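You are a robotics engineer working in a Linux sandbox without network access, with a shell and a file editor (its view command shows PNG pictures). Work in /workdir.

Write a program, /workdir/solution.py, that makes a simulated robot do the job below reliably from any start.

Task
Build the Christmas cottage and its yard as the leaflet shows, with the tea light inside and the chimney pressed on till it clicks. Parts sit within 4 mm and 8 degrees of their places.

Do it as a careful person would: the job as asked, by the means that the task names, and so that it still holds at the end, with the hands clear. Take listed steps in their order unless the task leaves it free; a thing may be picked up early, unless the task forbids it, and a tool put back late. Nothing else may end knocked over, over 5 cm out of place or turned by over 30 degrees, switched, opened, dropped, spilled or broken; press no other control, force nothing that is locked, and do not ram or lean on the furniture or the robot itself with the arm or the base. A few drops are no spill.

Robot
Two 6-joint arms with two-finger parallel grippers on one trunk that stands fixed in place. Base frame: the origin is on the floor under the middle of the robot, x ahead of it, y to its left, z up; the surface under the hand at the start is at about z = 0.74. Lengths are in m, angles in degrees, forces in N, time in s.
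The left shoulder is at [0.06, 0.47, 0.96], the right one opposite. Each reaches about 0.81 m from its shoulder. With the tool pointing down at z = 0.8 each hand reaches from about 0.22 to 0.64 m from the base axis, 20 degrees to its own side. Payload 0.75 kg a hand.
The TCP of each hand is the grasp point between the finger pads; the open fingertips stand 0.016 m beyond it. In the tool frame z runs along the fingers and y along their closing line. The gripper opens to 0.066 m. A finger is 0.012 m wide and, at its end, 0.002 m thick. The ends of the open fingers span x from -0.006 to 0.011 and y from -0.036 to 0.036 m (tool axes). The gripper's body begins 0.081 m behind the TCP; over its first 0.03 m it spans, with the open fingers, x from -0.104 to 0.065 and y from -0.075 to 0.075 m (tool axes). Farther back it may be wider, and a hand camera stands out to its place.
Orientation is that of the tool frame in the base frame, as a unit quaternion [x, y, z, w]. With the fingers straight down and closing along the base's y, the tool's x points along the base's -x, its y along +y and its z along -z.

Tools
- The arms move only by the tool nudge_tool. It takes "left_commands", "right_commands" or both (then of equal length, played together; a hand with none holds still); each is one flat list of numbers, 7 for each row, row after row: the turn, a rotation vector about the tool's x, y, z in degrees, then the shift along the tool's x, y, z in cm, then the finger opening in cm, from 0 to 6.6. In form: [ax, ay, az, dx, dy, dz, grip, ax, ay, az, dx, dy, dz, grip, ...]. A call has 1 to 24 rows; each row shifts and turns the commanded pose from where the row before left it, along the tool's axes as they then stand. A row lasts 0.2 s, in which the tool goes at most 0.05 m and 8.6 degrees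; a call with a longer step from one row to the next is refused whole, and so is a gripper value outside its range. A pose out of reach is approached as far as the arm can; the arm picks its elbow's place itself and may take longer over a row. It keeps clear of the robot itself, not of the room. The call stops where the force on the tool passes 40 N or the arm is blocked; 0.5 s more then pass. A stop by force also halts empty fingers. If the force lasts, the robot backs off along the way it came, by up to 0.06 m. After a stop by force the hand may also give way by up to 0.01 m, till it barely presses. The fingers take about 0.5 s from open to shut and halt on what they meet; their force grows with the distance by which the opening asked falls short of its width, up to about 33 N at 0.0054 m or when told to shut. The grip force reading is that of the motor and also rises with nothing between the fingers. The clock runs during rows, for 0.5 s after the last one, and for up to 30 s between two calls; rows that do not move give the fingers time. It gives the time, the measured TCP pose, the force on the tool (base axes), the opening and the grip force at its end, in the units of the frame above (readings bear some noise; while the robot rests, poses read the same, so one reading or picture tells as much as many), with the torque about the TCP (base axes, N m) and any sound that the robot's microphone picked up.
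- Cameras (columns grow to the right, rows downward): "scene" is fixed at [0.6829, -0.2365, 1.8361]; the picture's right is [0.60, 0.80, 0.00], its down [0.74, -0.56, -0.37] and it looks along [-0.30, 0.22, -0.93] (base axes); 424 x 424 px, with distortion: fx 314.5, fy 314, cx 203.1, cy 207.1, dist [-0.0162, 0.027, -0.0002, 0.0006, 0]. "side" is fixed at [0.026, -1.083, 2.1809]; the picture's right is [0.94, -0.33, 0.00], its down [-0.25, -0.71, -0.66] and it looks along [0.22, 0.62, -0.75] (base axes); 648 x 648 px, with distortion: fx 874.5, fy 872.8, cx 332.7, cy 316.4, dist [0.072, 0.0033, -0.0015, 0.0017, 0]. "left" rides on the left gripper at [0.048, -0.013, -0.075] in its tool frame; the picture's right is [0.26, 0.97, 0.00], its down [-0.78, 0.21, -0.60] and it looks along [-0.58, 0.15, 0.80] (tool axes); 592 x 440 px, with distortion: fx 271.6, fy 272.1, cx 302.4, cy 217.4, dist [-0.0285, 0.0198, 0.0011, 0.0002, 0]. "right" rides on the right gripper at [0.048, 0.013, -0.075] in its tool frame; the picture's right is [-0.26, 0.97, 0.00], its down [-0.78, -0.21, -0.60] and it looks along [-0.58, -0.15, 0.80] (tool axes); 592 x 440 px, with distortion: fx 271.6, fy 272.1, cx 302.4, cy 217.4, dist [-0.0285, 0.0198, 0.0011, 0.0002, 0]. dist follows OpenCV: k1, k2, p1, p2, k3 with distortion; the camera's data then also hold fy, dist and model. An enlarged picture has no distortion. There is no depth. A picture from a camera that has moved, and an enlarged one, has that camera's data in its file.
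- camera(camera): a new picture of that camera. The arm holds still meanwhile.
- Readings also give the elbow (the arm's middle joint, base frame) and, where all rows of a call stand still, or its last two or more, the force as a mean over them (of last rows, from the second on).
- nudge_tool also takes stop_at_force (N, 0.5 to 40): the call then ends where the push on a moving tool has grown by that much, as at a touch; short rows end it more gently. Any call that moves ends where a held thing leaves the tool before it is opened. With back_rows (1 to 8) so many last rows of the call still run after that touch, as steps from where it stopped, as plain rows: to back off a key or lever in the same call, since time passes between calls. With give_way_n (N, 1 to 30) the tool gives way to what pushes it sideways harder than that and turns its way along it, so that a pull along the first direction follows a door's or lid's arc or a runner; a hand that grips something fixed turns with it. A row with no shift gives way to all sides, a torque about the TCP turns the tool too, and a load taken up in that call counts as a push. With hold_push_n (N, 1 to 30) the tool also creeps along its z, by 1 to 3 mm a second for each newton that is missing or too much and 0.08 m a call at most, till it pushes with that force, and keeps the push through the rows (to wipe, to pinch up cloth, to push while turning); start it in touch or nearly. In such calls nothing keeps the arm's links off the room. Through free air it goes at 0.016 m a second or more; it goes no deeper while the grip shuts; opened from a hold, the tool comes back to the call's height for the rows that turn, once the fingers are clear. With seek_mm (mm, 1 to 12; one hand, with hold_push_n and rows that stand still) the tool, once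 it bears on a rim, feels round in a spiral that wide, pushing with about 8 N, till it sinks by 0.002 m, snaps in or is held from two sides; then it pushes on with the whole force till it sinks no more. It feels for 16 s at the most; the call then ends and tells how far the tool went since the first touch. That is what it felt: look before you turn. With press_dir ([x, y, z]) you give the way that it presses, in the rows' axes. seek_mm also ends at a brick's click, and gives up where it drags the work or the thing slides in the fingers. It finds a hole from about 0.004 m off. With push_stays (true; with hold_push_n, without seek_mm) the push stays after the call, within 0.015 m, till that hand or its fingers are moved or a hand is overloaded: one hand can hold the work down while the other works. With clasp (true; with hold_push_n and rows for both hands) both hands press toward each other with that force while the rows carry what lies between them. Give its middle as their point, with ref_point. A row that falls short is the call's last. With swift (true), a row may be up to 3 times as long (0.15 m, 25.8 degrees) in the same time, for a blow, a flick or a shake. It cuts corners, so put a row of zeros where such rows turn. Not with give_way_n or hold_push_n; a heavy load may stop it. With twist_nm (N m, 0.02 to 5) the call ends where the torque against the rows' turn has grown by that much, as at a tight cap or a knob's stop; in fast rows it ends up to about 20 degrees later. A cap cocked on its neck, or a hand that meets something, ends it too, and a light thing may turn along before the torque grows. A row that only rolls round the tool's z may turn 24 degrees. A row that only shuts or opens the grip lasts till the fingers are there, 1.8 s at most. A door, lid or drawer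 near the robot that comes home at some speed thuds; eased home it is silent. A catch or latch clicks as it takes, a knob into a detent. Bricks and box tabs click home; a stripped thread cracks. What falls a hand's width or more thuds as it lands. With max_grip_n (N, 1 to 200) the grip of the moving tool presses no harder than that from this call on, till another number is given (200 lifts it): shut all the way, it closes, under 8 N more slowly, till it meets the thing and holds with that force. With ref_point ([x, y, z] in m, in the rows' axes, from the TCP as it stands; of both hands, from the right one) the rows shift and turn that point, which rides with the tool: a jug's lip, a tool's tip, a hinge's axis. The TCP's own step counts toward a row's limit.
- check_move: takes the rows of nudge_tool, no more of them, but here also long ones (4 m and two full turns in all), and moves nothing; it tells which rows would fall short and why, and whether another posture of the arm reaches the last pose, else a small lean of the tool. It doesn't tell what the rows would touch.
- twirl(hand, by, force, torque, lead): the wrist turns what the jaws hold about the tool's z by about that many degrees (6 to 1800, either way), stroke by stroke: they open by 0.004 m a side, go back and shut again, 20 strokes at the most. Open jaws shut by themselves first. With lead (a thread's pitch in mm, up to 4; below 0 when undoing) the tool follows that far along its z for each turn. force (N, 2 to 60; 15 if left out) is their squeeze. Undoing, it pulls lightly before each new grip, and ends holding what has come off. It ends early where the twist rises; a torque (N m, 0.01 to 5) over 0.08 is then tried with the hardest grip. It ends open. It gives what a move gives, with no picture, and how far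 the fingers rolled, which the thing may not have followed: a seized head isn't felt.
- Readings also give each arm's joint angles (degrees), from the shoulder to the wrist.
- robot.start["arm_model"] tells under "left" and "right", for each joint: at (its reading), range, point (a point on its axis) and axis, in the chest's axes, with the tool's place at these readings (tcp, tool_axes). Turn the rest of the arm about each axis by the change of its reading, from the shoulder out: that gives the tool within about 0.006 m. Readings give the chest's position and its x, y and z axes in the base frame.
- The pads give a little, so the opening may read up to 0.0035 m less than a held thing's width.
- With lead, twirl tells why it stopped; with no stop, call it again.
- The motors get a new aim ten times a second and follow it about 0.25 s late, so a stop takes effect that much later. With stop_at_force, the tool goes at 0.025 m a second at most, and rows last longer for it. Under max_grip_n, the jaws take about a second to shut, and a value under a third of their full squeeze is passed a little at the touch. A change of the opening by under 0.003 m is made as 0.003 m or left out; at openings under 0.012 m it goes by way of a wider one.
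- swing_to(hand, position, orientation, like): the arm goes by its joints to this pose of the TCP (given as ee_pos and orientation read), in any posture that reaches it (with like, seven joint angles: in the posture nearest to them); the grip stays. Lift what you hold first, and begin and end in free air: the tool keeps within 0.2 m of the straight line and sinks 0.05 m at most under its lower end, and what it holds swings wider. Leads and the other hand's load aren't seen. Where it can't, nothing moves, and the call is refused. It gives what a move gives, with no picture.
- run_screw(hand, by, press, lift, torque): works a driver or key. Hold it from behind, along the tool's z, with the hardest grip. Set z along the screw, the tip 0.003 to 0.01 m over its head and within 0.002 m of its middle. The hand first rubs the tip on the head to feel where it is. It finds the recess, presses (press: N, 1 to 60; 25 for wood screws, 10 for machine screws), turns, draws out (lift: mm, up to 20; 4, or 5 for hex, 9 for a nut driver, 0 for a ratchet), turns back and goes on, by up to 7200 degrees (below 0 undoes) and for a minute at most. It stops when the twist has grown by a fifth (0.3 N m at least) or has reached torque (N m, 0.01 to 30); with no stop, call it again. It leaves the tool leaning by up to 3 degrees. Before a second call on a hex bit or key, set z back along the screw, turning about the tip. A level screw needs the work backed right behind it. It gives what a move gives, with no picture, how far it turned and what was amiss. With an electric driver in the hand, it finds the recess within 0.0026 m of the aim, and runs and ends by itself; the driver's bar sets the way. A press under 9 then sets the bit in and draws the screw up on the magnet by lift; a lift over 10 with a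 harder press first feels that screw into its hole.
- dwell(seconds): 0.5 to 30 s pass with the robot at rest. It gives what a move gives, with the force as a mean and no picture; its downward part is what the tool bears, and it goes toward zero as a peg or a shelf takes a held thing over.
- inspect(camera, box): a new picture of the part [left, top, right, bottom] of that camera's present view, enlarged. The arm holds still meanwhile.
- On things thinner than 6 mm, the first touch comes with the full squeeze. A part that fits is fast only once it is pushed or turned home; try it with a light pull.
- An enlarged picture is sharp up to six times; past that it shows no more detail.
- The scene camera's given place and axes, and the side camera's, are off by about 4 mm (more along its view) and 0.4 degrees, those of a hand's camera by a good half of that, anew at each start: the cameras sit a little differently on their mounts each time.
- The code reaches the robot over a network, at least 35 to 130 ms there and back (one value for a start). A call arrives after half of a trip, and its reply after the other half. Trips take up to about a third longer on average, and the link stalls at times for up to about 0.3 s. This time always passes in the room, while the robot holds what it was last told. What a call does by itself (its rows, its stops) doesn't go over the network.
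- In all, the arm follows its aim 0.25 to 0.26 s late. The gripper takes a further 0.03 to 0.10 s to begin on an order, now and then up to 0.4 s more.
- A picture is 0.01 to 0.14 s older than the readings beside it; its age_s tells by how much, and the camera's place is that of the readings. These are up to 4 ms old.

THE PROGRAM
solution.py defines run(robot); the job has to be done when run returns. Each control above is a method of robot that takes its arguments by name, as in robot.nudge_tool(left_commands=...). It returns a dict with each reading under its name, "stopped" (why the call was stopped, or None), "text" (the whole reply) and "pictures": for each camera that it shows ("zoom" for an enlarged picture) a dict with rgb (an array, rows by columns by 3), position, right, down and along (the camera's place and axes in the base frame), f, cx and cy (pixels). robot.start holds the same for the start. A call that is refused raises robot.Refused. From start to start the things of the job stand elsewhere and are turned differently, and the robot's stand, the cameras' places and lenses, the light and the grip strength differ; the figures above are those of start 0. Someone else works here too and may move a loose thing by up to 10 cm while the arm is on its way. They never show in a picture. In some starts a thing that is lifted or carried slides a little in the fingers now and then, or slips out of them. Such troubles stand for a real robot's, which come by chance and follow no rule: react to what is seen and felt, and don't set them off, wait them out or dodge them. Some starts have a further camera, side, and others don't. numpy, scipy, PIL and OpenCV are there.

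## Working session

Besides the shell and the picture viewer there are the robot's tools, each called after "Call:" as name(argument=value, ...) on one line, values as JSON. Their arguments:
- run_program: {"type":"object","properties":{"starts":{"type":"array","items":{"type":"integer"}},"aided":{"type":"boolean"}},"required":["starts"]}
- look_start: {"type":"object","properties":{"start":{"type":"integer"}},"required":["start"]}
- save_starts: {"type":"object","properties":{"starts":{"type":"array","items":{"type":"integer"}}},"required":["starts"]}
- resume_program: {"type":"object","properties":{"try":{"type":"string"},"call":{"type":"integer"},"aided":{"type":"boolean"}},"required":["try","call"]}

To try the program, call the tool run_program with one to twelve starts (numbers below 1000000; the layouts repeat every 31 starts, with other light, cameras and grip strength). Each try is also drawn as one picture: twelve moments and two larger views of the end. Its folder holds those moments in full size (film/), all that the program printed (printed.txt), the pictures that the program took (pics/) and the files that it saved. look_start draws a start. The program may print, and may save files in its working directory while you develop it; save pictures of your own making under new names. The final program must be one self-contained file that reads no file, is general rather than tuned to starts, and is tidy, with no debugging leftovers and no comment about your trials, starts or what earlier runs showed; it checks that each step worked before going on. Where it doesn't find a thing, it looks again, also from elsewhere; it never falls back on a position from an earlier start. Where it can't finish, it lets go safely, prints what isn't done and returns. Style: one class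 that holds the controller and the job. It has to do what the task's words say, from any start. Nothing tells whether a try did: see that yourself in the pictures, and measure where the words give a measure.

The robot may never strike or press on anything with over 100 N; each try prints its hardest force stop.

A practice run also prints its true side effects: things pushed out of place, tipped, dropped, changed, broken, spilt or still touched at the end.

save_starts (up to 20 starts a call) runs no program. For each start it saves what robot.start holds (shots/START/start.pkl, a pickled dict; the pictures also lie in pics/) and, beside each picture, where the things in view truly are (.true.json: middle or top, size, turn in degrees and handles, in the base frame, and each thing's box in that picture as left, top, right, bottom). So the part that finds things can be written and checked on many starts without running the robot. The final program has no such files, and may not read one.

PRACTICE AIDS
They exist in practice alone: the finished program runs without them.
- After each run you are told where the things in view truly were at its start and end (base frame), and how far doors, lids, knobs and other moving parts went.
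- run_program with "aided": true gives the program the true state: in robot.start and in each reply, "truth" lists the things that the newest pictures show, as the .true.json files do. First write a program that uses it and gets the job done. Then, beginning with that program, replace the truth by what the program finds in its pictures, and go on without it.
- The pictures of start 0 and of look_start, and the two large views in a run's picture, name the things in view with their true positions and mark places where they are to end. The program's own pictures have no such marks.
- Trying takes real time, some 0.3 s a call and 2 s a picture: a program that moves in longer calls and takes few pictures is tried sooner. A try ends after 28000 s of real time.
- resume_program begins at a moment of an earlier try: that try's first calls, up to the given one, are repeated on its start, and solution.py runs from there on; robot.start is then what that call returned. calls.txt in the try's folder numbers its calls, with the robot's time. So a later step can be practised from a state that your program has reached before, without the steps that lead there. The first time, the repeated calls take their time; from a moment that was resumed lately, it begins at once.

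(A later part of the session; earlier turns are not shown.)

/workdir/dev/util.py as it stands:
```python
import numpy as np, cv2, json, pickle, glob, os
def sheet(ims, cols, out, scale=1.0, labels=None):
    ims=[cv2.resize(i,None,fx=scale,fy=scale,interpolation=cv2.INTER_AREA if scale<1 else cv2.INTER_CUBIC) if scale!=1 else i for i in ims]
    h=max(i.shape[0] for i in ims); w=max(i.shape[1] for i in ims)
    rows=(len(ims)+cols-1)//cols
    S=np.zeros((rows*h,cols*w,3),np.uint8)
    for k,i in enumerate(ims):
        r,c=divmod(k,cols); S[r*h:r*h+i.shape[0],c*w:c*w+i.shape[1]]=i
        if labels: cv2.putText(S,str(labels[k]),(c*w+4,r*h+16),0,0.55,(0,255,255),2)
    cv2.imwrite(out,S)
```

```bash
cd /workdir; for s in 0 6 13; do echo == $s; awk '/===== post 2/,/===== post 3/' runs/042_start$s/log.txt | grep -v "see#\|hover\|touch\|press\|lower\|reply None" | cut -c1-230; done; grep -h "grooves" runs/04*/log.txt runs/03[0-9]*/log.txt | sed 's/ [0-9.]*\/[0-9.-]*\/[0-9.]*//g' | cut -c1-170 | head -50
```

```text
== 0
[137 244s] ===== post 2 402s real
[137 244s] PLAN post 2 0.1s start left 10/r0 0.01 end left 10/r0 0.02  = 0.1
[141 253s]   seek#49 post 2 0.71>0.74
[145 259s] closed post 2 17.20 18.00 [ 0.13  0.   -0.86 -0.   -0.06 -0.  ]
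[148 264s] NOT held: DROP
[150 267s] TROUBLE the post 2 slipped out of the fingers
[150 267s]   doubt
[160 286s] PIN#52 post 2 True [355.84 291.85 767.06] tilt 90 0.64/2.81/0.90 0.65/2.79/0.89 0.63/2.68/0.90 0.62/2.65/0.87 0.51/2.35/0.54 0.35/2.81/0.19 grooves [-0.    2.88 -0.22  0.  ]
[160 286s] PLAN post 2 2.2s start left 105/r1 0.36 end right 20/r0 2.07 meet 20/r0 0.7 = 9.6
[165 304s]   doubt
[165 304s]   seek#54 post 2 0.54>0.89 -> [ 6.85  2.03  0.58  0.03 -2.69  0.02]
[170 311s] closed post 2 17.20 18.00 [-0.69  0.    0.38 -0.   -0.15 -0.  ]
[172 313s] PLAN post 2 0.8s start left 104/r1 0.00 end right 20/r0 2.26 meet 20/r0 0.5 = 9.3
[186 341s] closed post 2 17.20 18.00 [-0.33  0.    0.19 -0.   -0.27  0.  ]
[192 344s] passed post 2
[192 344s] PLAN post 2 0.0s start right 19/r0 0.00 end right 19/r0 2.12  = 3.6
[217 382s] RESULT post 2 [ 0.29  0.19 -0.6   0.08  0.02  0.41]
[217 382s] ===== post 3 542s real
== 6
[127 232s] ===== post 2 402s real
[127 232s] PLAN post 2 0.0s start left 10/r0 0.01 end left 10/r0 0.02  = 0.1
[135 245s] closed post 2 17.00 18.00 [-0.02  0.   -1.22  0.   -0.04  0.  ]
[138 250s] NOT held: DROP
[140 253s] TROUBLE the post 2 slipped out of the fingers
[140 253s]   doubt
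[148 263s] PIN#48 post 2 True [363.8  270.21 800.55] tilt 0 0.59/1.73/0.83 0.64/1.70/0.76 0.60/1.69/0.80 0.66/1.65/0.75 0.68/1.63/0.75 0.35/1.73/0.50 grooves [-0.03  1.34 -0.04  0.  ]
[148 263s] PLAN post 2 0.1s start left 10/r1 0.02 end left 10/r1 0.02  = 1.1
[154 285s]   seek#50 post 2 0.72>0.74
[158 292s] closed post 2 17.00 18.00 [-0.32 -0.   -0.46  0.   -0.09  0.  ]
[160 295s] PLAN post 2 0.0s start left 9/r1 0.00 end left 9/r1 0.01  = 1.0
[168 312s]   seek#53 post 2 0.80>0.82
[188 334s]   seek#58 post 2 0.72>0.74
[194 341s] RESULT post 2 [ 0.15  0.03 -0.16  0.01 -0.05 -0.52]
[194 341s] ===== post 3 526s real
== 13
[122 232s] ===== post 2 407s real
[122 232s] PLAN post 2 0.1s start left 10/r0 0.02 end left 10/r0 0.02  = 0.1
[131 252s] closed post 2 17.30 18.00 [-0.15  0.    0.35 -0.   -0.09 -0.  ]
[134 257s] NOT held: DROP
[136 260s] TROUBLE the post 2 slipped out of the fingers
[136 260s]   doubt
[148 286s] PIN#48 post 2 True [298.86 247.23 749.87] tilt 90 0.79/3.48/0.75 0.78/3.09/0.70 0.76/3.09/0.54 0.77/2.95/0.66 0.74/2.85/0.47 0.35/3.48/0.11 grooves [-1.02  3.73  0.    0.  ]
[148 286s] PLAN post 2 1.1s start left 90/r1 0.02 end right 20/r0 0.06 meet 20/r0 0.3 = 6.9
[156 299s] closed post 2 17.30 18.00 [ 0.2  -0.   -0.06  0.    0.06 -0.  ]
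[158 302s] PLAN post 2 1.0s start left 90/r1 0.00 end right 20/r0 0.06 meet 20/r0 0.4 = 7.0
[171 328s] closed post 2 17.30 18.00 [ 0.65 -0.    0.01 -0.    0.04 -0.  ]
[177 332s] passed post 2
[177 332s] PLAN post 2 0.0s start right 19/r0 0.00 end right 19/r0 0.06  = 1.6
[203 371s] RESULT post 2 [ 0.07 -0.14 -0.1  -0.11 -0.18 -1.24]
[203 371s] ===== post 3 542s real
[160 286s] PIN#52 post 2 True [355.84 291.85 767.06] tilt 90 grooves [-0.    2.88 -0.22  0.  ]
[189 310s] PIN#58 post 3 True [410.02 323.57 800.89] tilt 0 grooves [-0.01 -0.02  0.79  0.29]
[148 286s] PIN#48 post 2 True [298.86 247.23 749.87] tilt 90 grooves [-1.02  3.73  0.    0.  ]
[185 339s] PIN#57 post 3 True [363.65 356.27 766.84] tilt 90 grooves [-0.13  0.   -0.23  1.02]
[199 368s] PIN#61 post 3 True [363.55 355.78 766.7 ] tilt 90 grooves [-0.65  2.32  0.    0.  ]
[212 389s] PIN#65 post 3 True [363.74 355.8  766.28] tilt 90 grooves [ 0.   -0.72  2.36  0.  ]
[312 558s] PIN#93 post 4 True [394.86 236.36 800.7 ] tilt 0 grooves [ 0.84  0.19  0.   -0.08]
[228 416s] PIN#69 post 4 True [394.01 286.78 768.26] tilt 90 grooves [ 0.   -2.36 -0.7   0.  ]
[148 263s] PIN#48 post 2 True [363.8  270.21 800.55] tilt 0 grooves [-0.03  1.34 -0.04  0.  ]
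[187 337s] PIN#58 post 3 True [348.56 283.19 800.49] tilt 0 grooves [ 0.16  0.   -0.08  1.31]
[501 892s] PIN#153 post 4 True [ 521.16 -498.32  750.34] tilt 90 grooves [0.16 0.   0.   2.2 ]
[530 936s] PIN#161 post 4 True [ 520.68 -499.81  750.29] tilt 90 grooves [0.   0.   2.14 0.18]
[559 981s] PIN#169 post 4 True [ 519.99 -500.35  750.27] tilt 90 grooves [0.   0.   2.13 0.19]
[590 1037s] PIN#178 post 2 True [ 442.87 -501.35  750.36] tilt 90 grooves [-0.12  3.18 -0.18  0.  ]
[603 1078s] PIN#184 post 2 True [ 442.91 -501.27  750.28] tilt 90 grooves [-0.13  3.19 -0.17  0.  ]
[616 1116s] PIN#188 post 2 True [ 442.98 -501.26  750.33] tilt 90 grooves [-0.12  3.16 -0.12  0.  ]
[106 199s] PIN#39 post 3 True [496.38 396.54 785.87] tilt 0 grooves [ 0.    0.   -0.55  0.43]
```

```bash
cd /workdir; cat src/b_shapes.py | sed -n 1,200p
```

```text
# ---------------------------------------------------------------- shapes, in millimetres

COLOURS = {
    "hand": (56, 56, 56), "table": (110, 122, 110), "board": (148, 132, 112), "snow": (198, 198, 198),
    "floor": (189, 167, 134), "stone": (153, 148, 142), "hole": (33, 33, 33), "brass": (174, 150, 108),
    "walnut": (87, 68, 59), "pane": (165, 136, 82), "door": (98, 46, 40), "slate": (91, 102, 94),
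    "pine": (150, 128, 98), "wax": (200, 198, 188), "flame": (190, 162, 100), "brick": (152, 87, 74),
    "iron": (65, 63, 63), "tip": (52, 52, 52), "green": (62, 78, 64), "pink": (139, 98, 96), "red": (102, 54, 52),
    "board side": (84, 73, 63), "snow side": (122, 122, 121),
}
MATERIAL = {name: index for index, name in enumerate(COLOURS)}
PALETTE = np.array(list(COLOURS.values()), float)
BRISTLY = [MATERIAL[name] for name in ("green", "pink", "red")]
ALIKE = [(MATERIAL["snow"], MATERIAL["wax"]), (MATERIAL["board"], MATERIAL["pine"])]  # told apart only by light and shade
GROUNDS = [MATERIAL[name] for name in ("table", "board", "snow")]
WHITES = [MATERIAL[name] for name in ("snow", "wax")]
SHADED = [MATERIAL[name] for name in ("board side", "snow side")]


def solid(material, corners, traced=True):
    """A convex body: its bounding planes, its triangles, and points along its edges."""
    corners = np.asarray(corners, float) * MM
    hull = ConvexHull(corners)
    _, first, face = np.unique(np.round(hull.equations, 6) + 0.0, axis=0, return_index=True, return_inverse=True)
    planes, marks = hull.equations[first], []
    for index, triangle in enumerate(hull.simplices):
        for corner, other in enumerate(hull.neighbors[index]):
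            if other > index and face[other] != face[index]:
                start, end = corners[np.delete(triangle, corner)]
                length = norm(end - start)
                count = int(np.ceil(length / (1.5 * MM)))
                marks += [np.r_[start + (end - start) * (step + 0.5) / count, (end - start) / length,
                                planes[face[index], :3], planes[face[other], :3], length / count,
                                MATERIAL[material]] for step in range(count)]
    low, high = corners.min(0), corners.max(0)
    return Record(material=MATERIAL[material], planes=planes, corners=corners[hull.vertices], low=low, high=high,
                  middle=(low + high) / 2, radius=norm(corners - (low + high) / 2).max(), marks=np.array(marks),
                  triangles=corners[hull.simplices], normals=hull.equations[:, :3], area=hull.area, traced=traced)


def outside(body, points):
    """About how far points lie outside a convex body."""
    return (points @ body.planes[:, :3].T + body.planes[:, 3]).max(-1)


def patches(solids, count=240):
    """Samples of the outer surface, as rows of: point, normal times area, material."""
    rows, random, whole = [], np.random.default_rng(0), sum(body.area for body in solids)
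    for body in solids:
        number = max(int(count * body.area / whole), 4)
        sizes = np.cumsum(norm(np.cross(*np.diff(body.triangles, axis=1).transpose(1, 0, 2))))
        chosen = np.searchsorted(sizes, (np.arange(number) + 0.5) / number * sizes[-1])
        points = np.einsum("nk,nkd->nd", random.dirichlet(np.ones(3), number), body.triangles[chosen])
        bare = np.all([outside(other, points + 0.05 * MM * body.normals[chosen]) > 0 for other in solids], 0)
        rows.append(np.c_[points, body.normals[chosen] * body.area / number, np.full(number, body.material)][bare])
    return np.vstack(rows)


def box(material, xs, ys, zs, traced=True):
    return solid(material, [(x, y, z) for x in xs for y in ys for z in zs], traced)


def lathe(material, profile, x=0.0, y=0.0, sides=24, traced=True):
    """A body of revolution, from (radius, height) pairs."""
    angles = (np.arange(sides) + 0.5) * 2 * np.pi / sides
    return solid(material, [(x + r * np.cos(a), y + r * np.sin(a), z) for r, z in profile for a in angles], traced)


def ball(material, radius, height):
    return lathe(material, [(radius * np.cos(a), height + radius * np.sin(a)) for a in np.arange(-80, 81, 16) * DEG])


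def peg(radius, x=0.0, material="pine"):
    return lathe(material, [(radius - 1, -12), (radius, -11), (radius, 0)], x, sides=16)


def bore(radius, x, y):
    return lathe("hole", [(radius, 0), (radius, 0.1)], x, y, sides=16)


def socket(x, y):
    return box("hole", (x - 5.2, x + 5.2), (y - 5.2, y + 5.2), (0, 0.1))


def slab(material, outline, thickness):
    """A flat body, from its outline in x and z."""
    return solid(material, [(x, side * thickness / 2, z) for x, z in outline for side in (-1, 1)])


def bounds(solids, skin):
    """Some bodies, points on their surface, and the balls and boxes round them."""
    middle = (skin.min(0) + skin.max(0)) / 2
    middles, radii, lows, highs = map(np.array, zip(*[(body.middle, body.radius, body.low, body.high) for body in solids]))
    return Record(solids=solids, skin=skin, middle=middle, radius=norm(skin - middle).max(),
                  middles=middles, radii=radii, lows=lows, highs=highs)


def shape(*solids):
    marks = np.vstack([body.marks for body in solids if body.traced] or [np.zeros((0, 14))])
    skin = np.vstack([body.corners for body in solids] + [body.marks[:, :3] for body in solids])
    skin = skin[np.unique(np.round(skin / (3 * MM)), axis=0, return_index=True)[1]]
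    return Record(**vars(bounds(solids, skin)), points=marks[:, 0:3], along=marks[:, 3:6],
                  faces=(marks[:, 6:9], marks[:, 9:12]), length=marks[:, 12], material=marks[:, 13].astype(int),
                  lot=np.arange(len(marks)) * 0.6180339887 % 1, patches=patches(solids))


def plate(material, outline, thickness):
    """A board. Its sides are mostly in shade, and only the edges of its top are sharp."""
    return (solid(material, [(x, y, z) for x, y in outline for z in (-0.1, 0)]),
            solid(material + " side", [(x, y, z) for x, y in outline for z in (-thickness, -0.1)], False))


def window(x, z, width=16.6, height=24.6):
    return [box(material, (x - width / 2 + rim, x + width / 2 - rim), (-depth, depth),
                (z - height / 2 + rim, z + height / 2 - rim)) for material, rim, depth in (("iron", 0, 2.1), ("pane", 1, 2.2))]


def flange(xs, ys):
    """A strip beside a post's groove, whose mouth flares."""
    return solid("walnut", [(x, y, z) for x in xs for y in ys for z in (0, 65)]
                 + [(np.sign(x) * max(abs(x), 4.4), np.sign(y) * max(abs(y), 4.4), 70) for x in xs for y in ys])


def tree(colour, radius, height):
    return shape(peg(3.5), lathe("pine", [(11, 0), (11, 13.5)]), lathe("pine", [(2, 13.5), (2, 18.5)], sides=6),
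                 lathe(colour, [(radius, 18.5), (1.5, height)]))


SOCKETS = [(-53, -2), (53, -2), (53, 72), (-53, 72)]
YARD_HOLES = {"green tree": (-103, 62), "pink tree": (-100, -20), "red tree": (103, 55),
              "snowman": (92, -35), "lamp": (-35, -48)}
BOARD_HOLES = {"green tree": (-90, 95), "pink tree": (-5, 95), "red tree": (80, 95),
               "snowman": (-15, 0), "lamp": (-90, 0)}
CLIPS = [(-105, -50), (-25, -50), (25, -50), (105, -50), (-109, 10), (-61, 10), (-109, 85), (-61, 85)]
OUTLINE = [(sx * x, sy * y) for x, y in ((130, 94), (122, 102)) for sx in (-1, 1) for sy in (-1, 1)]
SQUARE = [(x, y) for x in (-135, 135) for y in (-140, 140)]
STONE = [(10.3 * np.sin(a), -8 * np.cos(a)) for a in np.arange(7) * 2 * np.pi / 7]

FINGER = np.array([(x, y, z) for xs, ys, z in (((-3, 10), (-0.5, 2.5), 17.5), ((-19, 24), (2, 21), -32),
                                               ((-26, 33), (3, 29), -58), ((-22, 28), (3, 29), -90))
                   for x in xs for y in ys])
FINGERTIP = np.array([(-1.2, 0, 17.2), (8.8, 0, 17.2), (-1.2, 1.4, 17.2), (8.8, 1.4, 17.2),
                      (-17.3, 4.2, -30), (22.3, 4.2, -30), (-17.3, 19.8, -30), (18.75, 19.8, -30)])


def fingertip(side):
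    body = solid("tip", FINGERTIP * [1, side, 1])
    body.marks = body.marks[body.marks[:, 2] > -24 * MM]
    return shape(body)


SHAPES = {
    "finger": shape(solid("hand", FINGER, False)),
    "other finger": shape(solid("hand", FINGER * [1, -1, 1], False)),
    "fingertip": fingertip(1), "other fingertip": fingertip(-1),
    "palm": shape(box("hand", (-28, 30), (-76, 76), (-135, -81), False),
                  box("hand", (-106, -28), (-25, 25), (-165, -88), False),
                  box("hand", (-35, 35), (-36, 36), (-240, -135), False)),
    "lens": shape(box("hand", (30, 67), (-29, 29), (-102, -68), False)),
    "forearm": shape(box("hand", (-32, 32), (-32, 32), (-330, 30), False)),
    "backdrop": shape(box("table", (-900, 900), (-900, 900), (200, 220), False)),
    "base": shape(
        *plate("snow", OUTLINE, 20),
        box("floor", (-44, 44), (7, 63), (0, 0.1)),
        lathe("brass", [(23.5, 0), (23.5, 5)], 0, 35),
        *[solid("stone", [(x + u, y + v, z) for u, v in STONE for z in (0, 0.1)])
          for x, y in ((2, -20), (-2, -42), (2, -64), (-2, -86))],
        *[socket(x, y) for x, y in SOCKETS],
        *[bore(3.8, x, y) for x, y in YARD_HOLES.values()],
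        *[bore(3.4, x, -86) for x in (-86, -30, 30, 86)]),
    "rack": shape(*plate("board", SQUARE, 18), *[socket(x, -110) for x in (-100, -34, 32, 98)],
                  *[box("board", (x - 5, x + 5), (y + 2.4 * side, y + 8.4 * side), (0, 15), False)
                    for x, y in CLIPS for side in (-1, 1)]),
    "board": shape(*plate("board", SQUARE, 18),
                   *[bore(3.8, x, y) for x, y in BOARD_HOLES.values()],
                   *[bore(3.4, x, y) for x in (47, 103) for y in (-50, -105)]),
    "post": shape(box("walnut", (-9, 4), (-9, 4), (0, 70)), flange((4, 9), (-9, -2.4)), flange((-9, -2.4), (4, 9)),
                  flange((2.4, 9), (2.4, 9)), box("pine", (-4.9, 4.9), (-4.9, 4.9), (-15, 0))),
    "gable": shape(slab("snow", [(-32.2, 0), (32.2, 0), (32.2, 83), (0, 108.2), (-32.2, 83)], 4),
                   *window(0, 37), *window(0, 77.7, 13.6, 13.6)),
    "window wall": shape(box("snow", (-48, 48), (-2, 2), (0, 70)),
                         *[body for x in (-28, 0, 28) for body in window(x, 37)]),
    "door wall": shape(box("snow", (-48, 48), (-2, 2), (0, 70)), box("door", (-11, 11), (-2.5, 2.5), (1.5, 47.5)),
                       *[body for x in (-29, 29) for body in window(x, 37)]),
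    "roof": shape(*[solid("slate", [(x, side * y, z) for x in (-70, 70) for y, z in ((58.4, 0), (60.6, 3.5), (0, 50.7), (0, 45.5))])
                    for side in (-1, 1)],
                  box("walnut", (-70, 70), (-7, 7), (45.5, 60.5)), lathe("pine", [(3.5, 60.5), (3.5, 71.5), (2.5, 72.5)], sides=16)),
    "chimney": shape(lathe("brick", [(8.5, 0), (8.5, 26.5)]), lathe("snow", [(10.5, 26.5), (10.5, 31)]),
                     lathe("hole", [(4, -0.1), (4, 0)], sides=12, traced=False)),
    "tea light": shape(lathe("wax", [(19, 0), (19, 18)]),
                       lathe("flame", [(3, 18), (4.3, 24), (1, 36)], sides=12)),
    "green tree": tree("green", 17.6, 105), "red tree": tree("red", 15.8, 85), "pink tree": tree("pink", 15.6, 68),
    "snowman": shape(peg(3.5), ball("snow", 16, 15), ball("snow", 11.5, 38), lathe("red", [(10.5, 28), (10.5, 32)]),
                     lathe("iron", [(11, 47), (11, 49)]), lathe("iron", [(7, 49), (7.5, 60)])),
    "lamp": shape(peg(3.5, material="iron"), lathe("iron", [(8, 0), (7, 12), (3, 18)]),
                  lathe("iron", [(2.7, 18), (2.7, 60.2)], sides=12), lathe("flame", [(6, 60.2), (8.2, 76.2)]),
                  lathe("iron", [(9.5, 76.2), (9.5, 78.4), (1.5, 85)])),
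    "fence": shape(*[box("pine", (x - 4.25, x + 4.25), (-4.25, 4.25), (0, 36)) for x in (-28, 28)],
                   *[slab("pine", [(x - 3.4, 2), (x + 3.4, 2), (x + 3.4, 28.6), (x, 34.3), (x - 3.4, 28.6)], 5.7) for x in (-14, 0, 14)],
                   *[box("pine", (-36, 36), (-1.2, 1.2), (z - 2, z + 2)) for z in (9, 22.4)],
```

```bash
cd /workdir; cat dev/devkit.py; cat dev/dv.py; cat dev/show; ls runs/042_start6/pics | sed -n 1,12p; ls runs/042_start6/cp_*; ls runs/042_start{0,13}/cp_p*
```

```text
import pickle,time,os,traceback
np.set_printoptions(precision=2,suppress=True,linewidth=200)
U=np.array([1e3]*3+[1/DEG]*3)
def draw(view,things,targets=None,scale=1,spacing=3):
    im=cv2.resize(np.clip(view.rgb[...,::-1],0,255).astype(np.uint8),None,fx=scale,fy=scale,interpolation=cv2.INTER_CUBIC)
    e=outline(view,things,targets or things,spacing)
    if not len(e.points): return im
    off,sure=find_edges(view,e,2.5)
    for p,o,s in zip(project(view,e.points),off,sure):
        c=(0,255,0) if s>0.1 and abs(o)<1.6 else (255,0,255)
        q=np.round((p+0.5)*scale-0.5).astype(int); im[max(q[1],0):q[1]+1+(scale>1),max(q[0],0):q[0]+1+(scale>1)]=c
    return im
CAP=1450
class Counted:
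    def __init__(s,robot): s.r=robot; s.start=robot.start; s.Refused=robot.Refused; s.n=0; s.truth={}; s.t=0; s.last=robot.start
    def __getattr__(s,name):
        f=getattr(s.r,name)
        def call(**k):
            s.n+=1
            if s.n>CAP: raise RuntimeError('call cap')
            r=f(**k); s.t=r.get('time_s',s.t); s.last=r; return r
        return call
class Dev(Builder):
    def __init__(s,robot):
        s.logf=open('log.txt','w'); s.moves=[]; s.k=0; s.t0=time.time(); s.keep=True
        if {'left','right'}<=set(robot.start.get('pictures') or ()): super().__init__(Counted(robot))
        else: s.robot=Counted(robot)
    def log(s,*a):
        print('[%d %.0fs]'%(s.robot.n,s.robot.t),*[('%.2f'%x if isinstance(x,float) else x) for x in a],file=s.logf,flush=True)
    def note(s,t): s.notes=getattr(s,'notes',[])+[t]
    def send(s,arm,aims,rest=0,**o):
        before=(arm.aim.copy(),arm.joints.copy()); r=super().send(arm,aims,rest,**o)
        s.moves.append((arm.hand,before,aims,arm.aim.copy(),arm.joints.copy(),o,r['stopped'],s.robot.n))
        return r
    def seek(s,shots,item):
        before=item.pose; s.notes=[]; got=super().seek(shots,item)
        if s.notes:
            s.log('  seek#%d'%s.k,item.name,*s.notes,*(['->',difference(item.kind,before,item.pose)*U] if got else [])); s.notes=[]
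            V=[s.aimed(h).views[-1] for h in shots]; cv2.imwrite('see/%03d.jpg'%s.k,np.hstack([draw(v,s.others(),[item])[:min(u.size[1] for u in V)] for v in V]),[1,90]); s.k+=1
        return got
    def build(s,name,*a):
        if getattr(s,'current','')!=name: s.current=name; s.log('=====',name,'%.0fs real'%(time.time()-s.t0))
        ok=super().build(name,*a)
        if ok: s.save(name)
        return ok
    def survey(s):
        super().survey(); s.save('survey')
    def draw_base(s,*a):
        ok=super().draw_base(*a); s.save('drag'); return ok
    def review(s):
        s.current='review'; s.log('=====','review'); return super().review()
    def finish(s):
        s.save('finish'); s.log('GAVE UP' if s.left_of(STEPS) else 'ALL DONE',[x[0] for x in s.left_of(STEPS)]); super().finish()
    def recover(s):
        s.save('trouble'); super().recover()
    def doubt(s):
        s.log('  doubt'); super().doubt()
    def read(s,r):
        extra=[l for l in r['text'].split('\n') if not l.startswith(('time_s','left_','right_','chest','head pan','left joints','right joints','stops so far'))]
        if s.robot.n and extra: s.log('  reply',extra,*([r['left_ft_force'],r['right_ft_force']] if r['stopped'] else []))
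        return super().read(r)
    def hand_over(s,item,meeting):
        super().hand_over(item,meeting); s.log('passed',item.name)
    def fit(s,shot,targets,others=None):
        r=super().fit(shot,targets,others); s.lastfit=(r,targets); s.fits=getattr(s,'fits',[])[-5:]+[(r,targets)]; return r
    def correct(s,slopes,expected,change,left):
        s.lastfit=next(f for f in s.fits if f[0].slopes is slopes); super().correct(slopes,expected,change,left)
    def observe(s,shot,targets,others=None):
        got=super().observe(shot,targets,others); r,T=s.lastfit; d=r.change.reshape(-1,6)*U
        s.log('  see#%d'%s.k,shot.camera[0],'sur %.1f'%np.sqrt(r.change@np.linalg.solve(r.expected,r.change)),' '.join('%s%s:%d/%d(%.1f)'%('' if got.get(t.name,0)>=.55 else '~',t.name[:4]+t.name[-1]*t.name[-1].isdigit(),f,n,norm(x[:3])) for t,f,n,x in zip(T,r.found,r.seen,d) if n>=12 and (t.holder or t.name in BOARDS or t.name==getattr(s,'current','') or f<.55*n)),
              ' '.join('!%s:%.2f'%(t.name,got[t.name]) for t in targets if not any(t is u for u in T) and t.name in got))
        if s.keep:
            s.aimed(shot); os.makedirs('see',exist_ok=True)
            cv2.imwrite('see/%03d.jpg'%s.k,np.hstack([draw(v,others+targets if others else s.others(),targets)[:min(u.size[1] for u in shot.views)] for v in shot.views]),[1,90])
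            if len(shot.views)>1 and shot.arm:
                v=shot.views[-1]; s.dump('see/%03d.pkl'%s.k,Record(view=Record(**{**vars(v),'rgb':cv2.imencode('.jpg',v.rgb.astype(np.uint8),[1,96])[1]}),things={n:moved(t,t.pose) for n,t in s.things.items()},fixed=s.fixed,held=[t.name for t in s.things.values() if t.holder]))
        s.k+=1
        return got
    def plan(s,item,*a,**k):
        t=time.process_time(); p=super().plan(item,*a,**k); tl=lambda g:'%d/r%d'%(np.degrees(np.arctan2(-g.pose[2,0],-g.pose[2,2])),g.rank)
        if p and not hasattr(p,'end'): s.log('PLAN',item.name,'%.1fs'%(time.process_time()-t),'makeshift',p.start.arm.hand,tl(p.start.grip),'lean',p.start.grip.lean,float(p.start.cost)); return p
        s.log('PLAN',item.name,'%.1fs'%(time.process_time()-t),*(('start',p.start.arm.hand,tl(p.start.grip),float(p.start.cost),'end',p.end.arm.hand,tl(p.end.grip),float(p.end.cost),'meet %s %.1f'%(tl(p.meeting.grip),p.meeting.cost) if p.meeting else 'STOP %s'%(p.end.frame[:3,3]*1e3).round() if p.stopover else '','= %.1f'%p.cost) if p else ('none',)))
        return p
    def pinpoint(s,item):
        before=item.pose; shots=super().pinpoint(item); s.aimed(shots[-1]); os.makedirs('see',exist_ok=True)
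        cv2.imwrite('see/pin%03d.jpg'%s.k,np.hstack([draw(h.views[-1],s.others(),[item])[:424] for h in shots]),[1,90])
        s.log('PIN#%d'%s.k,item.name,item.sure,middle_of(item)*1e3,'tilt %.0f'%np.degrees(np.arccos(item.pose[2,2].clip(-1,1))),*getattr(s,'notes',[])); s.notes=[]
        s.k+=1
        if not item.sure: s.pin=(item.name,before,shots); s.save('pin'); del s.pin
        return shots
    def dump(s,path,obj):
        class P(pickle.Pickler):
            def persistent_id(p,o): return 'marks' if isinstance(o,np.ndarray) and o.ndim==2 and o.shape[1]==14 else next((k for k,v in SHAPES.items() if v is o),None) if isinstance(o,Record) and hasattr(o,'solids') else None
        with open(path,'wb') as f: P(f).dump(obj)
    def save(s,name):
        s.dump('cp_%s_%d.pkl'%(name.replace(' ',''),s.robot.n),(s.robot.n,{k:v for k,v in vars(s).items() if k not in('robot','logf','fits','lastfit')+('moves',)*(name!='end')}))
    def restore(s,path):
        class Up(pickle.Unpickler):
            def persistent_load(p,k): return SHAPES.get(k)
        n,d=Up(open(path,'rb')).load(); d.pop('t0'); vars(s).update(d); s.robot.n=n
def truths(reply):
    t=reply.get('truth') or []
    return t['things'] if isinstance(t,dict) else t
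def run(robot):
    b=Dev(robot)
    try: body(b)
    except Exception: traceback.print_exc(file=b.logf); print('EXC')
    b.save('end')
import sys,glob,pickle,json,time; sys.path.insert(0,'/workdir/dev')
from util import sheet
_s=''.join(open(f).read() for f in sorted(glob.glob('/workdir/src/*.py')))+'\n'+open('/workdir/dev/devkit.py').read()
open('/tmp/all.py','w').write(_s); exec(compile(_s,'/tmp/all.py','exec'))
def load(path):
    class Up(pickle.Unpickler):
        def persistent_load(p,k): return SHAPES.get(k)
    b=Dev.__new__(Dev); n,d=Up(open(sorted(glob.glob(path))[-1],'rb')).load(); vars(b).update(d); b.logf=sys.stdout; b.robot=Record(n=n,t=0)
    b.fixed=[fixture(f.shape.solids[0]) for f in b.fixed]
    for t in b.things.values(): t.faults=getattr(t,'faults',[])
    return b
#!/usr/bin/env python3
# usage: show OUT COLS HEIGHT file...
import sys,cv2,numpy as np
out,cols,h=sys.argv[1],int(sys.argv[2]),int(sys.argv[3])
ims=[cv2.imread(f) for f in sys.argv[4:]]
ims=[cv2.resize(i,None,fx=h/i.shape[0],fy=h/i.shape[0],interpolation=cv2.INTER_AREA)[:h] for i in ims]
ims=[np.pad(i,((0,h-i.shape[0]),(0,2),(0,0))) for i in ims]
rows=[np.hstack(ims[i:i+cols]) for i in range(0,len(ims),cols)]
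w=max(r.shape[1] for r in rows)
cv2.imwrite(out,np.vstack([np.pad(r,((0,2),(0,w-r.shape[1]),(0,0))) for r in rows]))
000_left.json
000_left.png
000_right.json
000_right.png
000_scene.json
000_scene.png
000_side.json
000_side.png
001_left.json
001_left.png
002_right.json
002_right.png
runs/042_start6/cp_chimney_1114.pkl
runs/042_start6/cp_cleared_63.pkl
runs/042_start6/cp_cleared_87.pkl
runs/042_start6/cp_doorwall_1016.pkl
runs/042_start6/cp_drag_75.pkl
runs/042_start6/cp_drag_87.pkl
runs/042_start6/cp_end_1836.pkl
runs/042_start6/cp_failgable1_794.pkl
runs/042_start6/cp_failgable2_871.pkl
runs/042_start6/cp_faillamp_1675.pkl
runs/042_start6/cp_fence1_1788.pkl
runs/042_start6/cp_fence2_1823.pkl
runs/042_start6/cp_finish_1831.pkl
runs/042_start6/cp_greentree_1150.pkl
runs/042_start6/cp_pin_1351.pkl
runs/042_start6/cp_pin_1368.pkl
runs/042_start6/cp_pin_1386.pkl
runs/042_start6/cp_pin_1417.pkl
runs/042_start6/cp_pin_1432.pkl
runs/042_start6/cp_pin_1450.pkl
runs/042_start6/cp_pin_1467.pkl
runs/042_start6/cp_pin_1482.pkl
runs/042_start6/cp_pin_1513.pkl
runs/042_start6/cp_pin_1528.pkl
runs/042_start6/cp_pin_1546.pkl
runs/042_start6/cp_pin_1562.pkl
runs/042_start6/cp_pin_1588.pkl
runs/042_start6/cp_pin_1605.pkl
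runs/042_start6/cp_pin_1621.pkl
runs/042_start6/cp_pin_1652.pkl
runs/042_start6/cp_pin_1667.pkl
runs/042_start6/cp_pin_854.pkl
runs/042_start6/cp_pinktree_1237.pkl
runs/042_start6/cp_post1_127.pkl
runs/042_start6/cp_post2_194.pkl
runs/042_start6/cp_post3_235.pkl
runs/042_start6/cp_post4_269.pkl
runs/042_start6/cp_redtree_1295.pkl
runs/042_start6/cp_roof_1060.pkl
runs/042_start6/cp_snowman_1329.pkl
runs/042_start6/cp_survey_19.pkl
runs/042_start6/cp_tealight_305.pkl
runs/042_start6/cp_trouble_1163.pkl
runs/042_start6/cp_trouble_1342.pkl
runs/042_start6/cp_trouble_140.pkl
runs/042_start6/cp_trouble_1440.pkl
runs/042_start6/cp_trouble_1535.pkl
runs/042_start6/cp_trouble_1578.pkl
runs/042_start6/cp_trouble_1675.pkl
runs/042_start6/cp_trouble_1687.pkl
runs/042_start6/cp_trouble_1702.pkl
runs/042_start6/cp_trouble_415.pkl
runs/042_start6/cp_trouble_511.pkl
runs/042_start6/cp_trouble_605.pkl
runs/042_start6/cp_trouble_699.pkl
runs/042_start6/cp_trouble_794.pkl
runs/042_start6/cp_trouble_845.pkl
runs/042_start6/cp_trouble_871.pkl
runs/042_start6/cp_trouble_923.pkl
runs/042_start6/cp_windowwall_911.pkl
runs/042_start0/cp_pin_1745.pkl
runs/042_start0/cp_pin_1762.pkl
runs/042_start0/cp_pin_1777.pkl
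runs/042_start0/cp_pin_1795.pkl
runs/042_start0/cp_pin_907.pkl
runs/042_start0/cp_pin_962.pkl
runs/042_start0/cp_pinktree_1242.pkl
runs/042_start0/cp_post1_137.pkl
runs/042_start0/cp_post2_217.pkl
runs/042_start0/cp_post3_259.pkl
runs/042_start0/cp_post4_296.pkl
runs/042_start13/cp_pin_1528.pkl
runs/042_start13/cp_pin_297.pkl
runs/042_start13/cp_pinktree_1312.pkl
runs/042_start13/cp_post1_122.pkl
runs/042_start13/cp_post2_203.pkl
runs/042_start13/cp_post3_240.pkl
runs/042_start13/cp_post4_274.pkl
```

```bash
cd /workdir; cat src/e_plan.py
```

```text
    # ------------------------------------------------------------ planning ways

    def partner(self, arm):
        return next(other for other in self.arms.values() if other is not arm)

    def strain(self, arm, *tools):
        """How awkward some postures are: infinite where the arm can't take them, or not one after the other."""
        total, last = 0, None
        for joints in (self.joints_to(arm, tool) for tool in tools):
            if joints is None or np.any(joints < JOINT_LOW) or np.any(joints > JOINT_HIGH):
                return np.inf
            _, _, elbow, _, wrist, roll = joints / DEG
            if last is not None and abs(roll - last) > 90:
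                return np.inf
            total, last = total + (max(55 - elbow, 0) / 20) ** 2 + (max(35 - wrist, 0) / 20) ** 2, roll
        return total

    def bulk(self, arm, tool):
        """The arm with its load, were its tool there."""
        load = [thing(arm.load.kind, tool @ arm.load.hold)] if arm.load else []
        return arm_things(arm.hand, tool, max(arm.opening, arm.grip)) + load

    def obstacles(self, arm):
        other = self.partner(arm)
        return self.others(arm.load) + arm_things(other.hand, other.tool, other.opening)

    def passable(self, arm, path, margin):
        """Whether a path keeps a margin from everything; near its ends the margin is less."""
        obstacles, tools = self.obstacles(arm), [self.true_tool(arm, joints) for joints in path]
        gone = np.cumsum([0] + [norm(twist_between(*pair) * [1, 1, 1, 0.12, 0.12, 0.12]) for pair in pairwise(tools)])
        ends = [max(gap(self.bulk(arm, tool), obstacles, margin), 0) - 3 * MM for tool in (tools[0], tools[-1])]
        needed = np.minimum(margin, np.minimum(ends[0] + 8 * margin * gone, ends[1] + 8 * margin * (gone[-1] - gone)))
        return all(gap(self.bulk(arm, tool), obstacles, need) >= need for tool, need in zip(tools, needed) if need > 0)

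    def raised(self, arm, path, height):
        """A path led on up to a height, drawn in toward the shoulder as far as the reach demands."""
        tool, path = self.true_tool(arm, path[-1]), list(path)
        inward = unit((shoulder(arm.hand) - tool[:3, 3]) * [1, 1, 0])
        while tool[2, 3] < height:
            options = [shifted(tool, 0.02 * Z + inward * step) for step in np.arange(0, 0.05, 0.004)]
            tool = next((option for option in options if self.strain(arm, option) < np.inf
                         and norm(self.joints_to(arm, option) - path[-1]) < 2), None)
            if tool is None:
                break
            path.append(self.joints_to(arm, tool))
        return path

    def exits(self, arm, tool, margin):
        """Short straight paths from a pose to where the arm can rise freely; the last of them stays where it is."""
        for shift in [0 * Z] + [distance * way for distance in (0.03, 0.06, 0.1) for way in (-tool[:3, 2], -X, X, -Y, Y)]:
            stages = [shifted(tool, share * shift) for share in np.linspace(0, 1, 1 + round(norm(shift) / 0.01))]
            if self.strain(arm, *stages[1:]) < np.inf:
                path = [self.joints_to(arm, stage) for stage in stages]
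                if self.passable(arm, self.raised(arm, path, stages[-1][2, 3] + 0.09), margin):
                    yield path
        yield [self.joints_to(arm, tool)]

    def route(self, arm, goal, margin):
        """A free path of the joints to a pose of the tool, or None."""
        def joined(first, second):
            for detour, height in product(([], [self.joints_to(arm, self.rest_pose(arm))]), (0, 0.88, 0.93, 0.98, 1.03, 1.08)):
                path, last = self.raised(arm, first, height), self.raised(arm, second, height)[::-1]
                for joints in detour + last[:1]:
                    span = joints - path[-1]
                    count = int(max(norm(span[:3]) / (3 * DEG), norm(span[3:]) / (6 * DEG))) + 1
                    path += [path[-1] + span * (index + 1) / count for index in range(count)]
                if self.passable(arm, path + last[1:], margin):
                    return path[1:] + last[1:]
            return None

        path = joined([arm.joints], [self.joints_to(arm, goal)])
        for ends in () if path else product(islice(self.exits(arm, arm.tool, margin), 2), islice(self.exits(arm, goal, margin), 1)):
            path = path or joined(*ends)
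        return path

    def rest_pose(self, arm):
        return pose(DOWN, [0.25, 0.36 * SIDE[arm.hand], 1.04])

    def travel(self, arm, goal, alone=False, room=()):
        """Takes the tool to a pose. The other arm makes way if it is near the path, or near these further poses."""
        if self.joints_to(arm, goal) is None:
            raise Trouble("a place is out of reach")
        other = self.partner(arm)
        path = self.route(arm, goal, 0.025)
        if not alone and (not path or any(gap(self.bulk(arm, tool), self.bulk(other, other.tool), 0.03) < 0.03
                                          for tool in (goal, *room))):
            if not self.withdraw(other) and self.withdraw(arm):
                self.withdraw(other)
            path = self.route(arm, goal, 0.025)
        for margin in (0.02, 0.012, 0.005):
            path = path or self.route(arm, goal, margin)
        if not path:
            raise Trouble("there is no free way")
        if self.follow(arm, path, rest=2)["stopped"]:
            raise Trouble("the arm was stopped on its way")

    def withdraw(self, arm):
        """Takes an arm out of the way; tells whether that worked."""
        with suppress(Trouble):
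            self.travel(arm, self.rest_pose(arm), alone=True)
            return True
        return False

    def settle(self, arm, goal, slack, tries=4):
        """Corrects the tool till its pads are within some slack of their goal."""
        for _ in range(tries):
            error = lever(arm.tool[:3, :3] @ PADS) @ twist_between(arm.tool, goal)
            if norm(error[:3]) < slack and norm(error[3:]) < 1.5 * DEG:
                break
            self.move(arm, goal)

    def viewpoints(self, arm, items, target, distance, axis=None, busy=(), elevation=35):
        """Poses from which a hand sees some things, if it can be along a level axis, each with its cost."""
        rows = np.vstack([np.c_[carry(item.pose, item.shape.patches[::4, :3]), item.shape.patches[::4, 3:6] @ item.pose[:3, :3].T]
                          for item in items])
        choices, views = [], []
        for azimuth in range(0, 360, 15):
            askew = 0 if axis is None else 2 * (1 - abs(turn(Z * azimuth * DEG)[:, 0] @ unit(axis * [1, 1, 0])))
            for slope in (25, 35, 47, 60):
                for scale in (1, 1.3, 1.6, 2):
                    tool = eye_pose(arm, target, distance * scale, slope, azimuth)
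                    choices.append((self.strain(arm, tool) + askew + ((slope - elevation) / 35) ** 2 + 2 * (scale - 1), tool))
        others = self.others(*map(self.things.get, {item.name for item in items})) + list(busy)
        for cost, tool in sorted(choices, key=lambda choice: choice[0]):
            if cost >= min([view.cost + 1.5 for view in views] + [12]):
                break
            if gap(arm_things(arm.hand, tool, WIDE), others + items, 0.03) >= 0.03:
                eye = (tool @ arm.lens)[:3, 3]
                rays = rows[:, :3] - eye
                weight = np.maximum(-(unit(rays) * rows[:, 3:]).sum(1), 0) / (0.02 + norm(rows[:, :3] - target))
                hidden = np.average(cast(others, eye, unit(rays))[0] < norm(rays) - 2 * MM, weights=weight + 1e-12)
                views.append(Record(arm=arm, tool=tool, cost=cost + 6 * hidden))
        return views

    def watch_from(self, views, alone=False):
        """Takes a hand to the best of these viewpoints to which there is a way. Gives its arm, or None."""
        for view in sorted(views, key=lambda view: view.cost)[:8]:
            if not alone or self.route(view.arm, view.tool, 0.02):
                view.arm.grip = WIDE
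                self.travel(view.arm, view.tool, alone)
                return view.arm
        return None

    # ------------------------------------------------------------ planning grips

    def held_grip(self, item):
        return altered(item.grip, pose=inverse(item.hold))

    def easiest(self, arm, item, frames, grip, rise, bound=12):
        """Of several poses of a part, the one that is easiest to reach with this grip, as a link of a plan, or None.

        Where the open fingers have no room, a narrower opening is tried.
        """
        obstacles, best = self.others(item), None
        tools = [(frame, frame @ grip.pose) for frame in frames]
        choices = [(self.strain(arm, tool) + (1 + tool[2, 2]) + 4 * tool[2, 1] ** 2, frame, tool)
                   for frame, tool in tools if tool[2, 2] < (0.2 if item.holder else 0.05) and abs(tool[2, 1]) < 0.5]
        for effort, frame, tool in sorted(choices, key=lambda choice: choice[0]):
            if effort >= bound:
                break
            effort += self.strain(arm, tool, shifted(tool, rise * Z)) - self.strain(arm, tool)
            for cost, opening in ((effort, grip.opening), (effort + 1, grip.width + 9 * MM), (effort + 4, grip.width + 4.5 * MM)):
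                for height in (0.003 if item.holder else 0, 0.015, 0.04):
                    if cost < bound:
                        pieces = arm_things(arm.hand, shifted(tool, height * Z), opening)
                        far = gap(pieces[2:], obstacles + [moved(item, frame)], 0.03)
                        near = min(gap(pieces[:2], obstacles, 0.007), 2 * gap(pieces[:2], [moved(item, frame)], 0.004)) if far > 0.008 else 0
                        cost += (1 - near / 0.007) ** 2 + 2 * (1 - far / 0.03) ** 2 if near > 0.001 else np.inf
                if cost < bound:
                    bound, best = cost, Record(arm=arm, grip=grip, frame=frame, opening=opening, cost=cost)
        return best

    def makeshift(self, item, frames, grips):
        """For a part that no proper grip reaches: a link with one that leans as little as can be, or None.

        What stands in a hole or in clips bears little of that.
        """
        best, most = Record(cost=16, grip=None), 5 if item.parent else 25
        grips = [altered(grip, pose=swivelled(grip.pose, lean * X + tilt * Y), lean=lean, cost=MAKESHIFT_COST + grip.cost + (lean / 12) ** 2)
                 for grip, lean, tilt in product(grips, range(-most, most + 1, 5), (0, 5, -5))]
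        for grip, arm in product(sorted(grips, key=lambda grip: grip.cost), self.arms.values()):
            link = grip.cost < best.cost and self.easiest(arm, item, frames, grip, 0.04, best.cost - grip.cost)
            best = altered(link, cost=link.cost + grip.cost) if link else best
        return best.grip and best

    def free_places(self, item, around, margin):
        """Upright poses of a part on level ground and away from other things, those nearest to a point first."""
        table, supports = self.fixed[0].shape.solids[0], self.supports()
        places, rim = TABLE_GRID[::4, ::4].reshape(-1, 3), item.shape.radius + margin / 2
        places = places[np.all((places > table.low + rim)[:, :2] & (places < table.high - rim)[:, :2], 1)]
        heights = ground(supports, places[:, None] + lattice((X, 1), (Y, 1)) * item.shape.radius)
        places = np.c_[places[:, :2], heights[:, 0]][np.ptp(heights, axis=1) < MM]
        for place in places[np.argsort(norm(places[:, :2] - around[:2]))]:
            probe = [moved(item, pose(None, place + (0.004 - item.shape.skin[:, 2].min()) * Z))]
            if gap(probe, supports, 0.003) >= 0.003 and gap(probe, self.others(item, *supports), margin) >= margin:
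                yield shifted(probe[0].pose, -0.004 * Z)

    def stopovers(self, item):
        """Where a part can be stood to be taken anew, on level ground or in a free hole.

        Gives what bears it, its pose, and the slant at which it is put down: the squat tea light rights itself.
        """
        if item.kind in FLAT_FOOTED:
            spots = [carry(self.things["base"].pose, -0.06 * Y), [0.3, -0.05], [0.3, 0.05], [0.42, 0], [0.36, -0.25], [0.36, 0.25]]
            frames = [frame for around in spots for frame in islice(self.free_places(item, np.array(around), 0.02), 1)]
            return [(None, frame, slant) for slant in ((0, 15, 30) if item.kind == "tea light" else (0,)) for frame in frames]
        holes = [(self.things[name], self.things[name].pose @ flat(*spot)) for name, spots in
                 (("base", YARD_HOLES), ("board", BOARD_HOLES)) for spot in spots.values() if item.kind in spots]
        return [(board, frame, 0) for board, frame in holes if norm(frame[:3, 3] - item.pose[:3, 3]) > 0.01
                and gap([moved(item, frame)], self.others(item, board, self.fixed[0]), 0.005) >= 0.005]

    def meeting(self, item, giver, taker):
        """How one hand can pass a part to the other: the cost, the part's pose and both grips, or None."""
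        def hand(link, grip, back, opening):
            pieces = arm_things(link.arm.hand, backed(grip, back), opening)
            return pieces[:3] + pieces[4:]

        second, choices = taker.grip.pose, []
        for spin in range(0, 360, 30 if PARTS[item.kind].round else 360):
            first = flat(0, 0, 0, spin) @ giver.grip.pose
            room = 0.015 * (first[:3, 2] @ second[:3, 2] < 0.55)
            for back in (0, 0.015, 0.035):
                if room > 0.004:
                    room = gap(hand(giver, first, 0, giver.grip.width), hand(taker, second, back, taker.grip.opening), room)
                if room > 0.004:
                    room = gap(hand(giver, first, back, giver.grip.opening), hand(taker, second, 0, taker.grip.width), room)
            if room > 0.004:
                choices.append((4 * (1 - room / 0.015) ** 2, first))
        best, obstacles = None, self.others(item)
        for cramp, first in sorted(choices, key=lambda choice: choice[0])[:3]:
            pairs = ((giver.arm, first), (taker.arm, second))
            merit = sum(ATTITUDES @ grip[:3, 2] @ [0.25, -0.5 * SIDE[arm.hand], -0.83] for arm, grip in pairs)
            for attitude in ATTITUDES[np.argsort(-merit)[:25]]:
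                for place in ((0.33, 0, 1.0), (0.28, 0, 0.93), (0.4, 0, 1.05), (0.33, -0.15, 0.98), (0.33, 0.15, 1.02)):
                    frame = pose(attitude, place - attitude @ item.shape.middle)
                    cost = cramp + sum(self.strain(arm, frame @ grip, backed(frame @ grip, 0.06)) for arm, grip in pairs)
                    if cost < (best.cost - 0.1 if best else np.inf):
                        bodies = [arm_things(arm.hand, frame @ grip, WIDE) for arm, grip in pairs]
                        if (gap(bodies[0] + bodies[1] + [moved(item, frame)], obstacles, 0.03) >= 0.03
                                and gap(bodies[0][2:], bodies[1][2:], 0.025) >= 0.025):
                            best = Record(cost=cost, frame=frame, hold=inverse(first), grip=taker.grip)
        return best

    def plan(self, item, goals, rise, final=True):
        """The next step in taking a part to one of some poses, or None.

        That is one grip for the whole way, or the first of some grips by the hands in turn, or a grip with which
        the part is stood somewhere else and taken anew. A hold that is gentle or has failed counts as worse.
        Unless the goal is final, any last grip will do.
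        """
        def risk(grip):
            return (10 / grip.squeeze) ** 2 + 1.5 * item.faults.count(grip.rank)

        kind, arms, care = PARTS[item.kind], list(self.arms.values()), 1 if final else 0.1
        grips = sorted((altered(grip, cost=grip.cost + risk(grip)) for grip in kind.grips), key=lambda grip: grip.cost)
        held = item.holder and Record(arm=item.holder, cost=0, grip=self.held_grip(item))
        choices = [(arm, grip) for grip in grips for arm in arms]
        source = Record(frames=ways_round(item.pose, kind.turns if kind.round else 1), rise=0.04, links={})
        goal, meetings = Record(frames=goals, rise=rise, links={}), {}

        def link(place, arm, grip):
            if held and place is source:
                return held
            if (arm.hand, id(grip)) not in place.links:
                place.links[arm.hand, id(grip)] = self.easiest(arm, item, place.frames, grip, place.rise)
            return place.links[arm.hand, id(grip)]

        def direct(first, second, weight, best):
            for arm, grip in [(held.arm, held.grip)] if held and first is source else choices:
                cost = weight * grip.cost
                start = cost < best.cost and link(first, arm, grip)
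                end = start and cost + start.cost < best.cost and link(second, arm, grip)
                if end and cost + start.cost + end.cost < best.cost:
                    best = Record(start=start, end=end, meeting=None, stopover=False, cost=cost + start.cost + end.cost)
            return best

        def passing(giver, taker):
            if (id(giver), id(taker)) not in meetings:
                meetings[id(giver), id(taker)] = self.meeting(item, giver, taker)
            return meetings[id(giver), id(taker)]

        def varied(links):
            holds = {}
            for each in sorted(links, key=lambda each: each.cost + each.grip.cost):
                holds.setdefault((each.arm.hand, each.grip.rank), []).append(each)
            return [each for alike in holds.values() for each in alike[:3]]

        best = direct(source, goal, care, Record(start=None, cost=np.inf))
        if best.start and (held or best.cost < HANDOVER_COST + 1):
            return best
        starts = [held] if held else list(filter(None, (link(source, *choice) for choice in choices)))
        ends = list(filter(None, (link(goal, *choice) for choice in choices)))
        if not starts:
            start = ends and self.makeshift(item, source.frames, [
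                altered(grip, cost=risk(grip)) for grip in grips] if kind.round else grips)
            return Record(start=start) if start else None
        for board, frame, slant in self.stopovers(item) if ends and final else ():
            stop, toll = Record(frames=ways_round(frame, 12), rise=0.04, links={}), STOPOVER_COST + 2 * bool(board) + slant / 10
            tilts = [on_edge(item, turn(Y * sign * slant * DEG)) for sign in (1, -1)]
            landing = Record(frames=[way @ tilt for way in stop.frames for tilt in tilts], rise=0.04, links={}) if slant else stop
            there = direct(source, landing, 1 if board else 0.2, Record(start=None, cost=best.cost - toll))
            onward = there.start and direct(stop, goal, care, Record(start=None, cost=best.cost - toll - there.cost))
            if onward and onward.start:
                best = altered(there, stopover=True, board=board, cost=toll + there.cost + onward.cost)
        chains = [(start, end) for start in starts for end in ends if start.arm is not end.arm]
        sidelong = sorted((grip for grip in grips if abs(grip.pose[2, 2]) < 0.6), key=lambda grip: abs(grip.pose[2, 2]) > 0.1)
        aids = {arm.hand: [Record(arm=self.partner(arm), grip=grip) for grip in sidelong] for arm in arms}
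        chains += [(start, aid, end) for start, end in product(starts, varied(ends))
                   if start.arm is end.arm for aid in aids[start.arm.hand]]
        chains += [(start, *pair, end) for start, end in product(varied(starts), varied(ends))
                   if start.arm is not end.arm and item.kind in PANELS
                   for pair in product(aids[start.arm.hand][:10], aids[end.arm.hand][:10])]
        costs = [links[0].cost + sum(HANDOVER_COST + risk(giver.grip) for giver in links[:-1]) + links[-1].cost
                 + care * links[-1].grip.cost for links in chains]
        for cost, links in sorted(zip(costs, chains), key=lambda chain: chain[0]):
            if cost > best.cost - (0.5 if len(links) == 2 else 3) or len(meetings) > (3000 if kind.round else 12000):
                break
            for taker, giver in pairwise(links[::-1]):
                cost = cost + passing(giver, taker).cost if cost < best.cost and passing(giver, taker) else np.inf
            if cost < best.cost:
                best = Record(start=links[0], end=links[-1], meeting=passing(*links[:2]), stopover=False, cost=cost)
        return best if best.start else None
```

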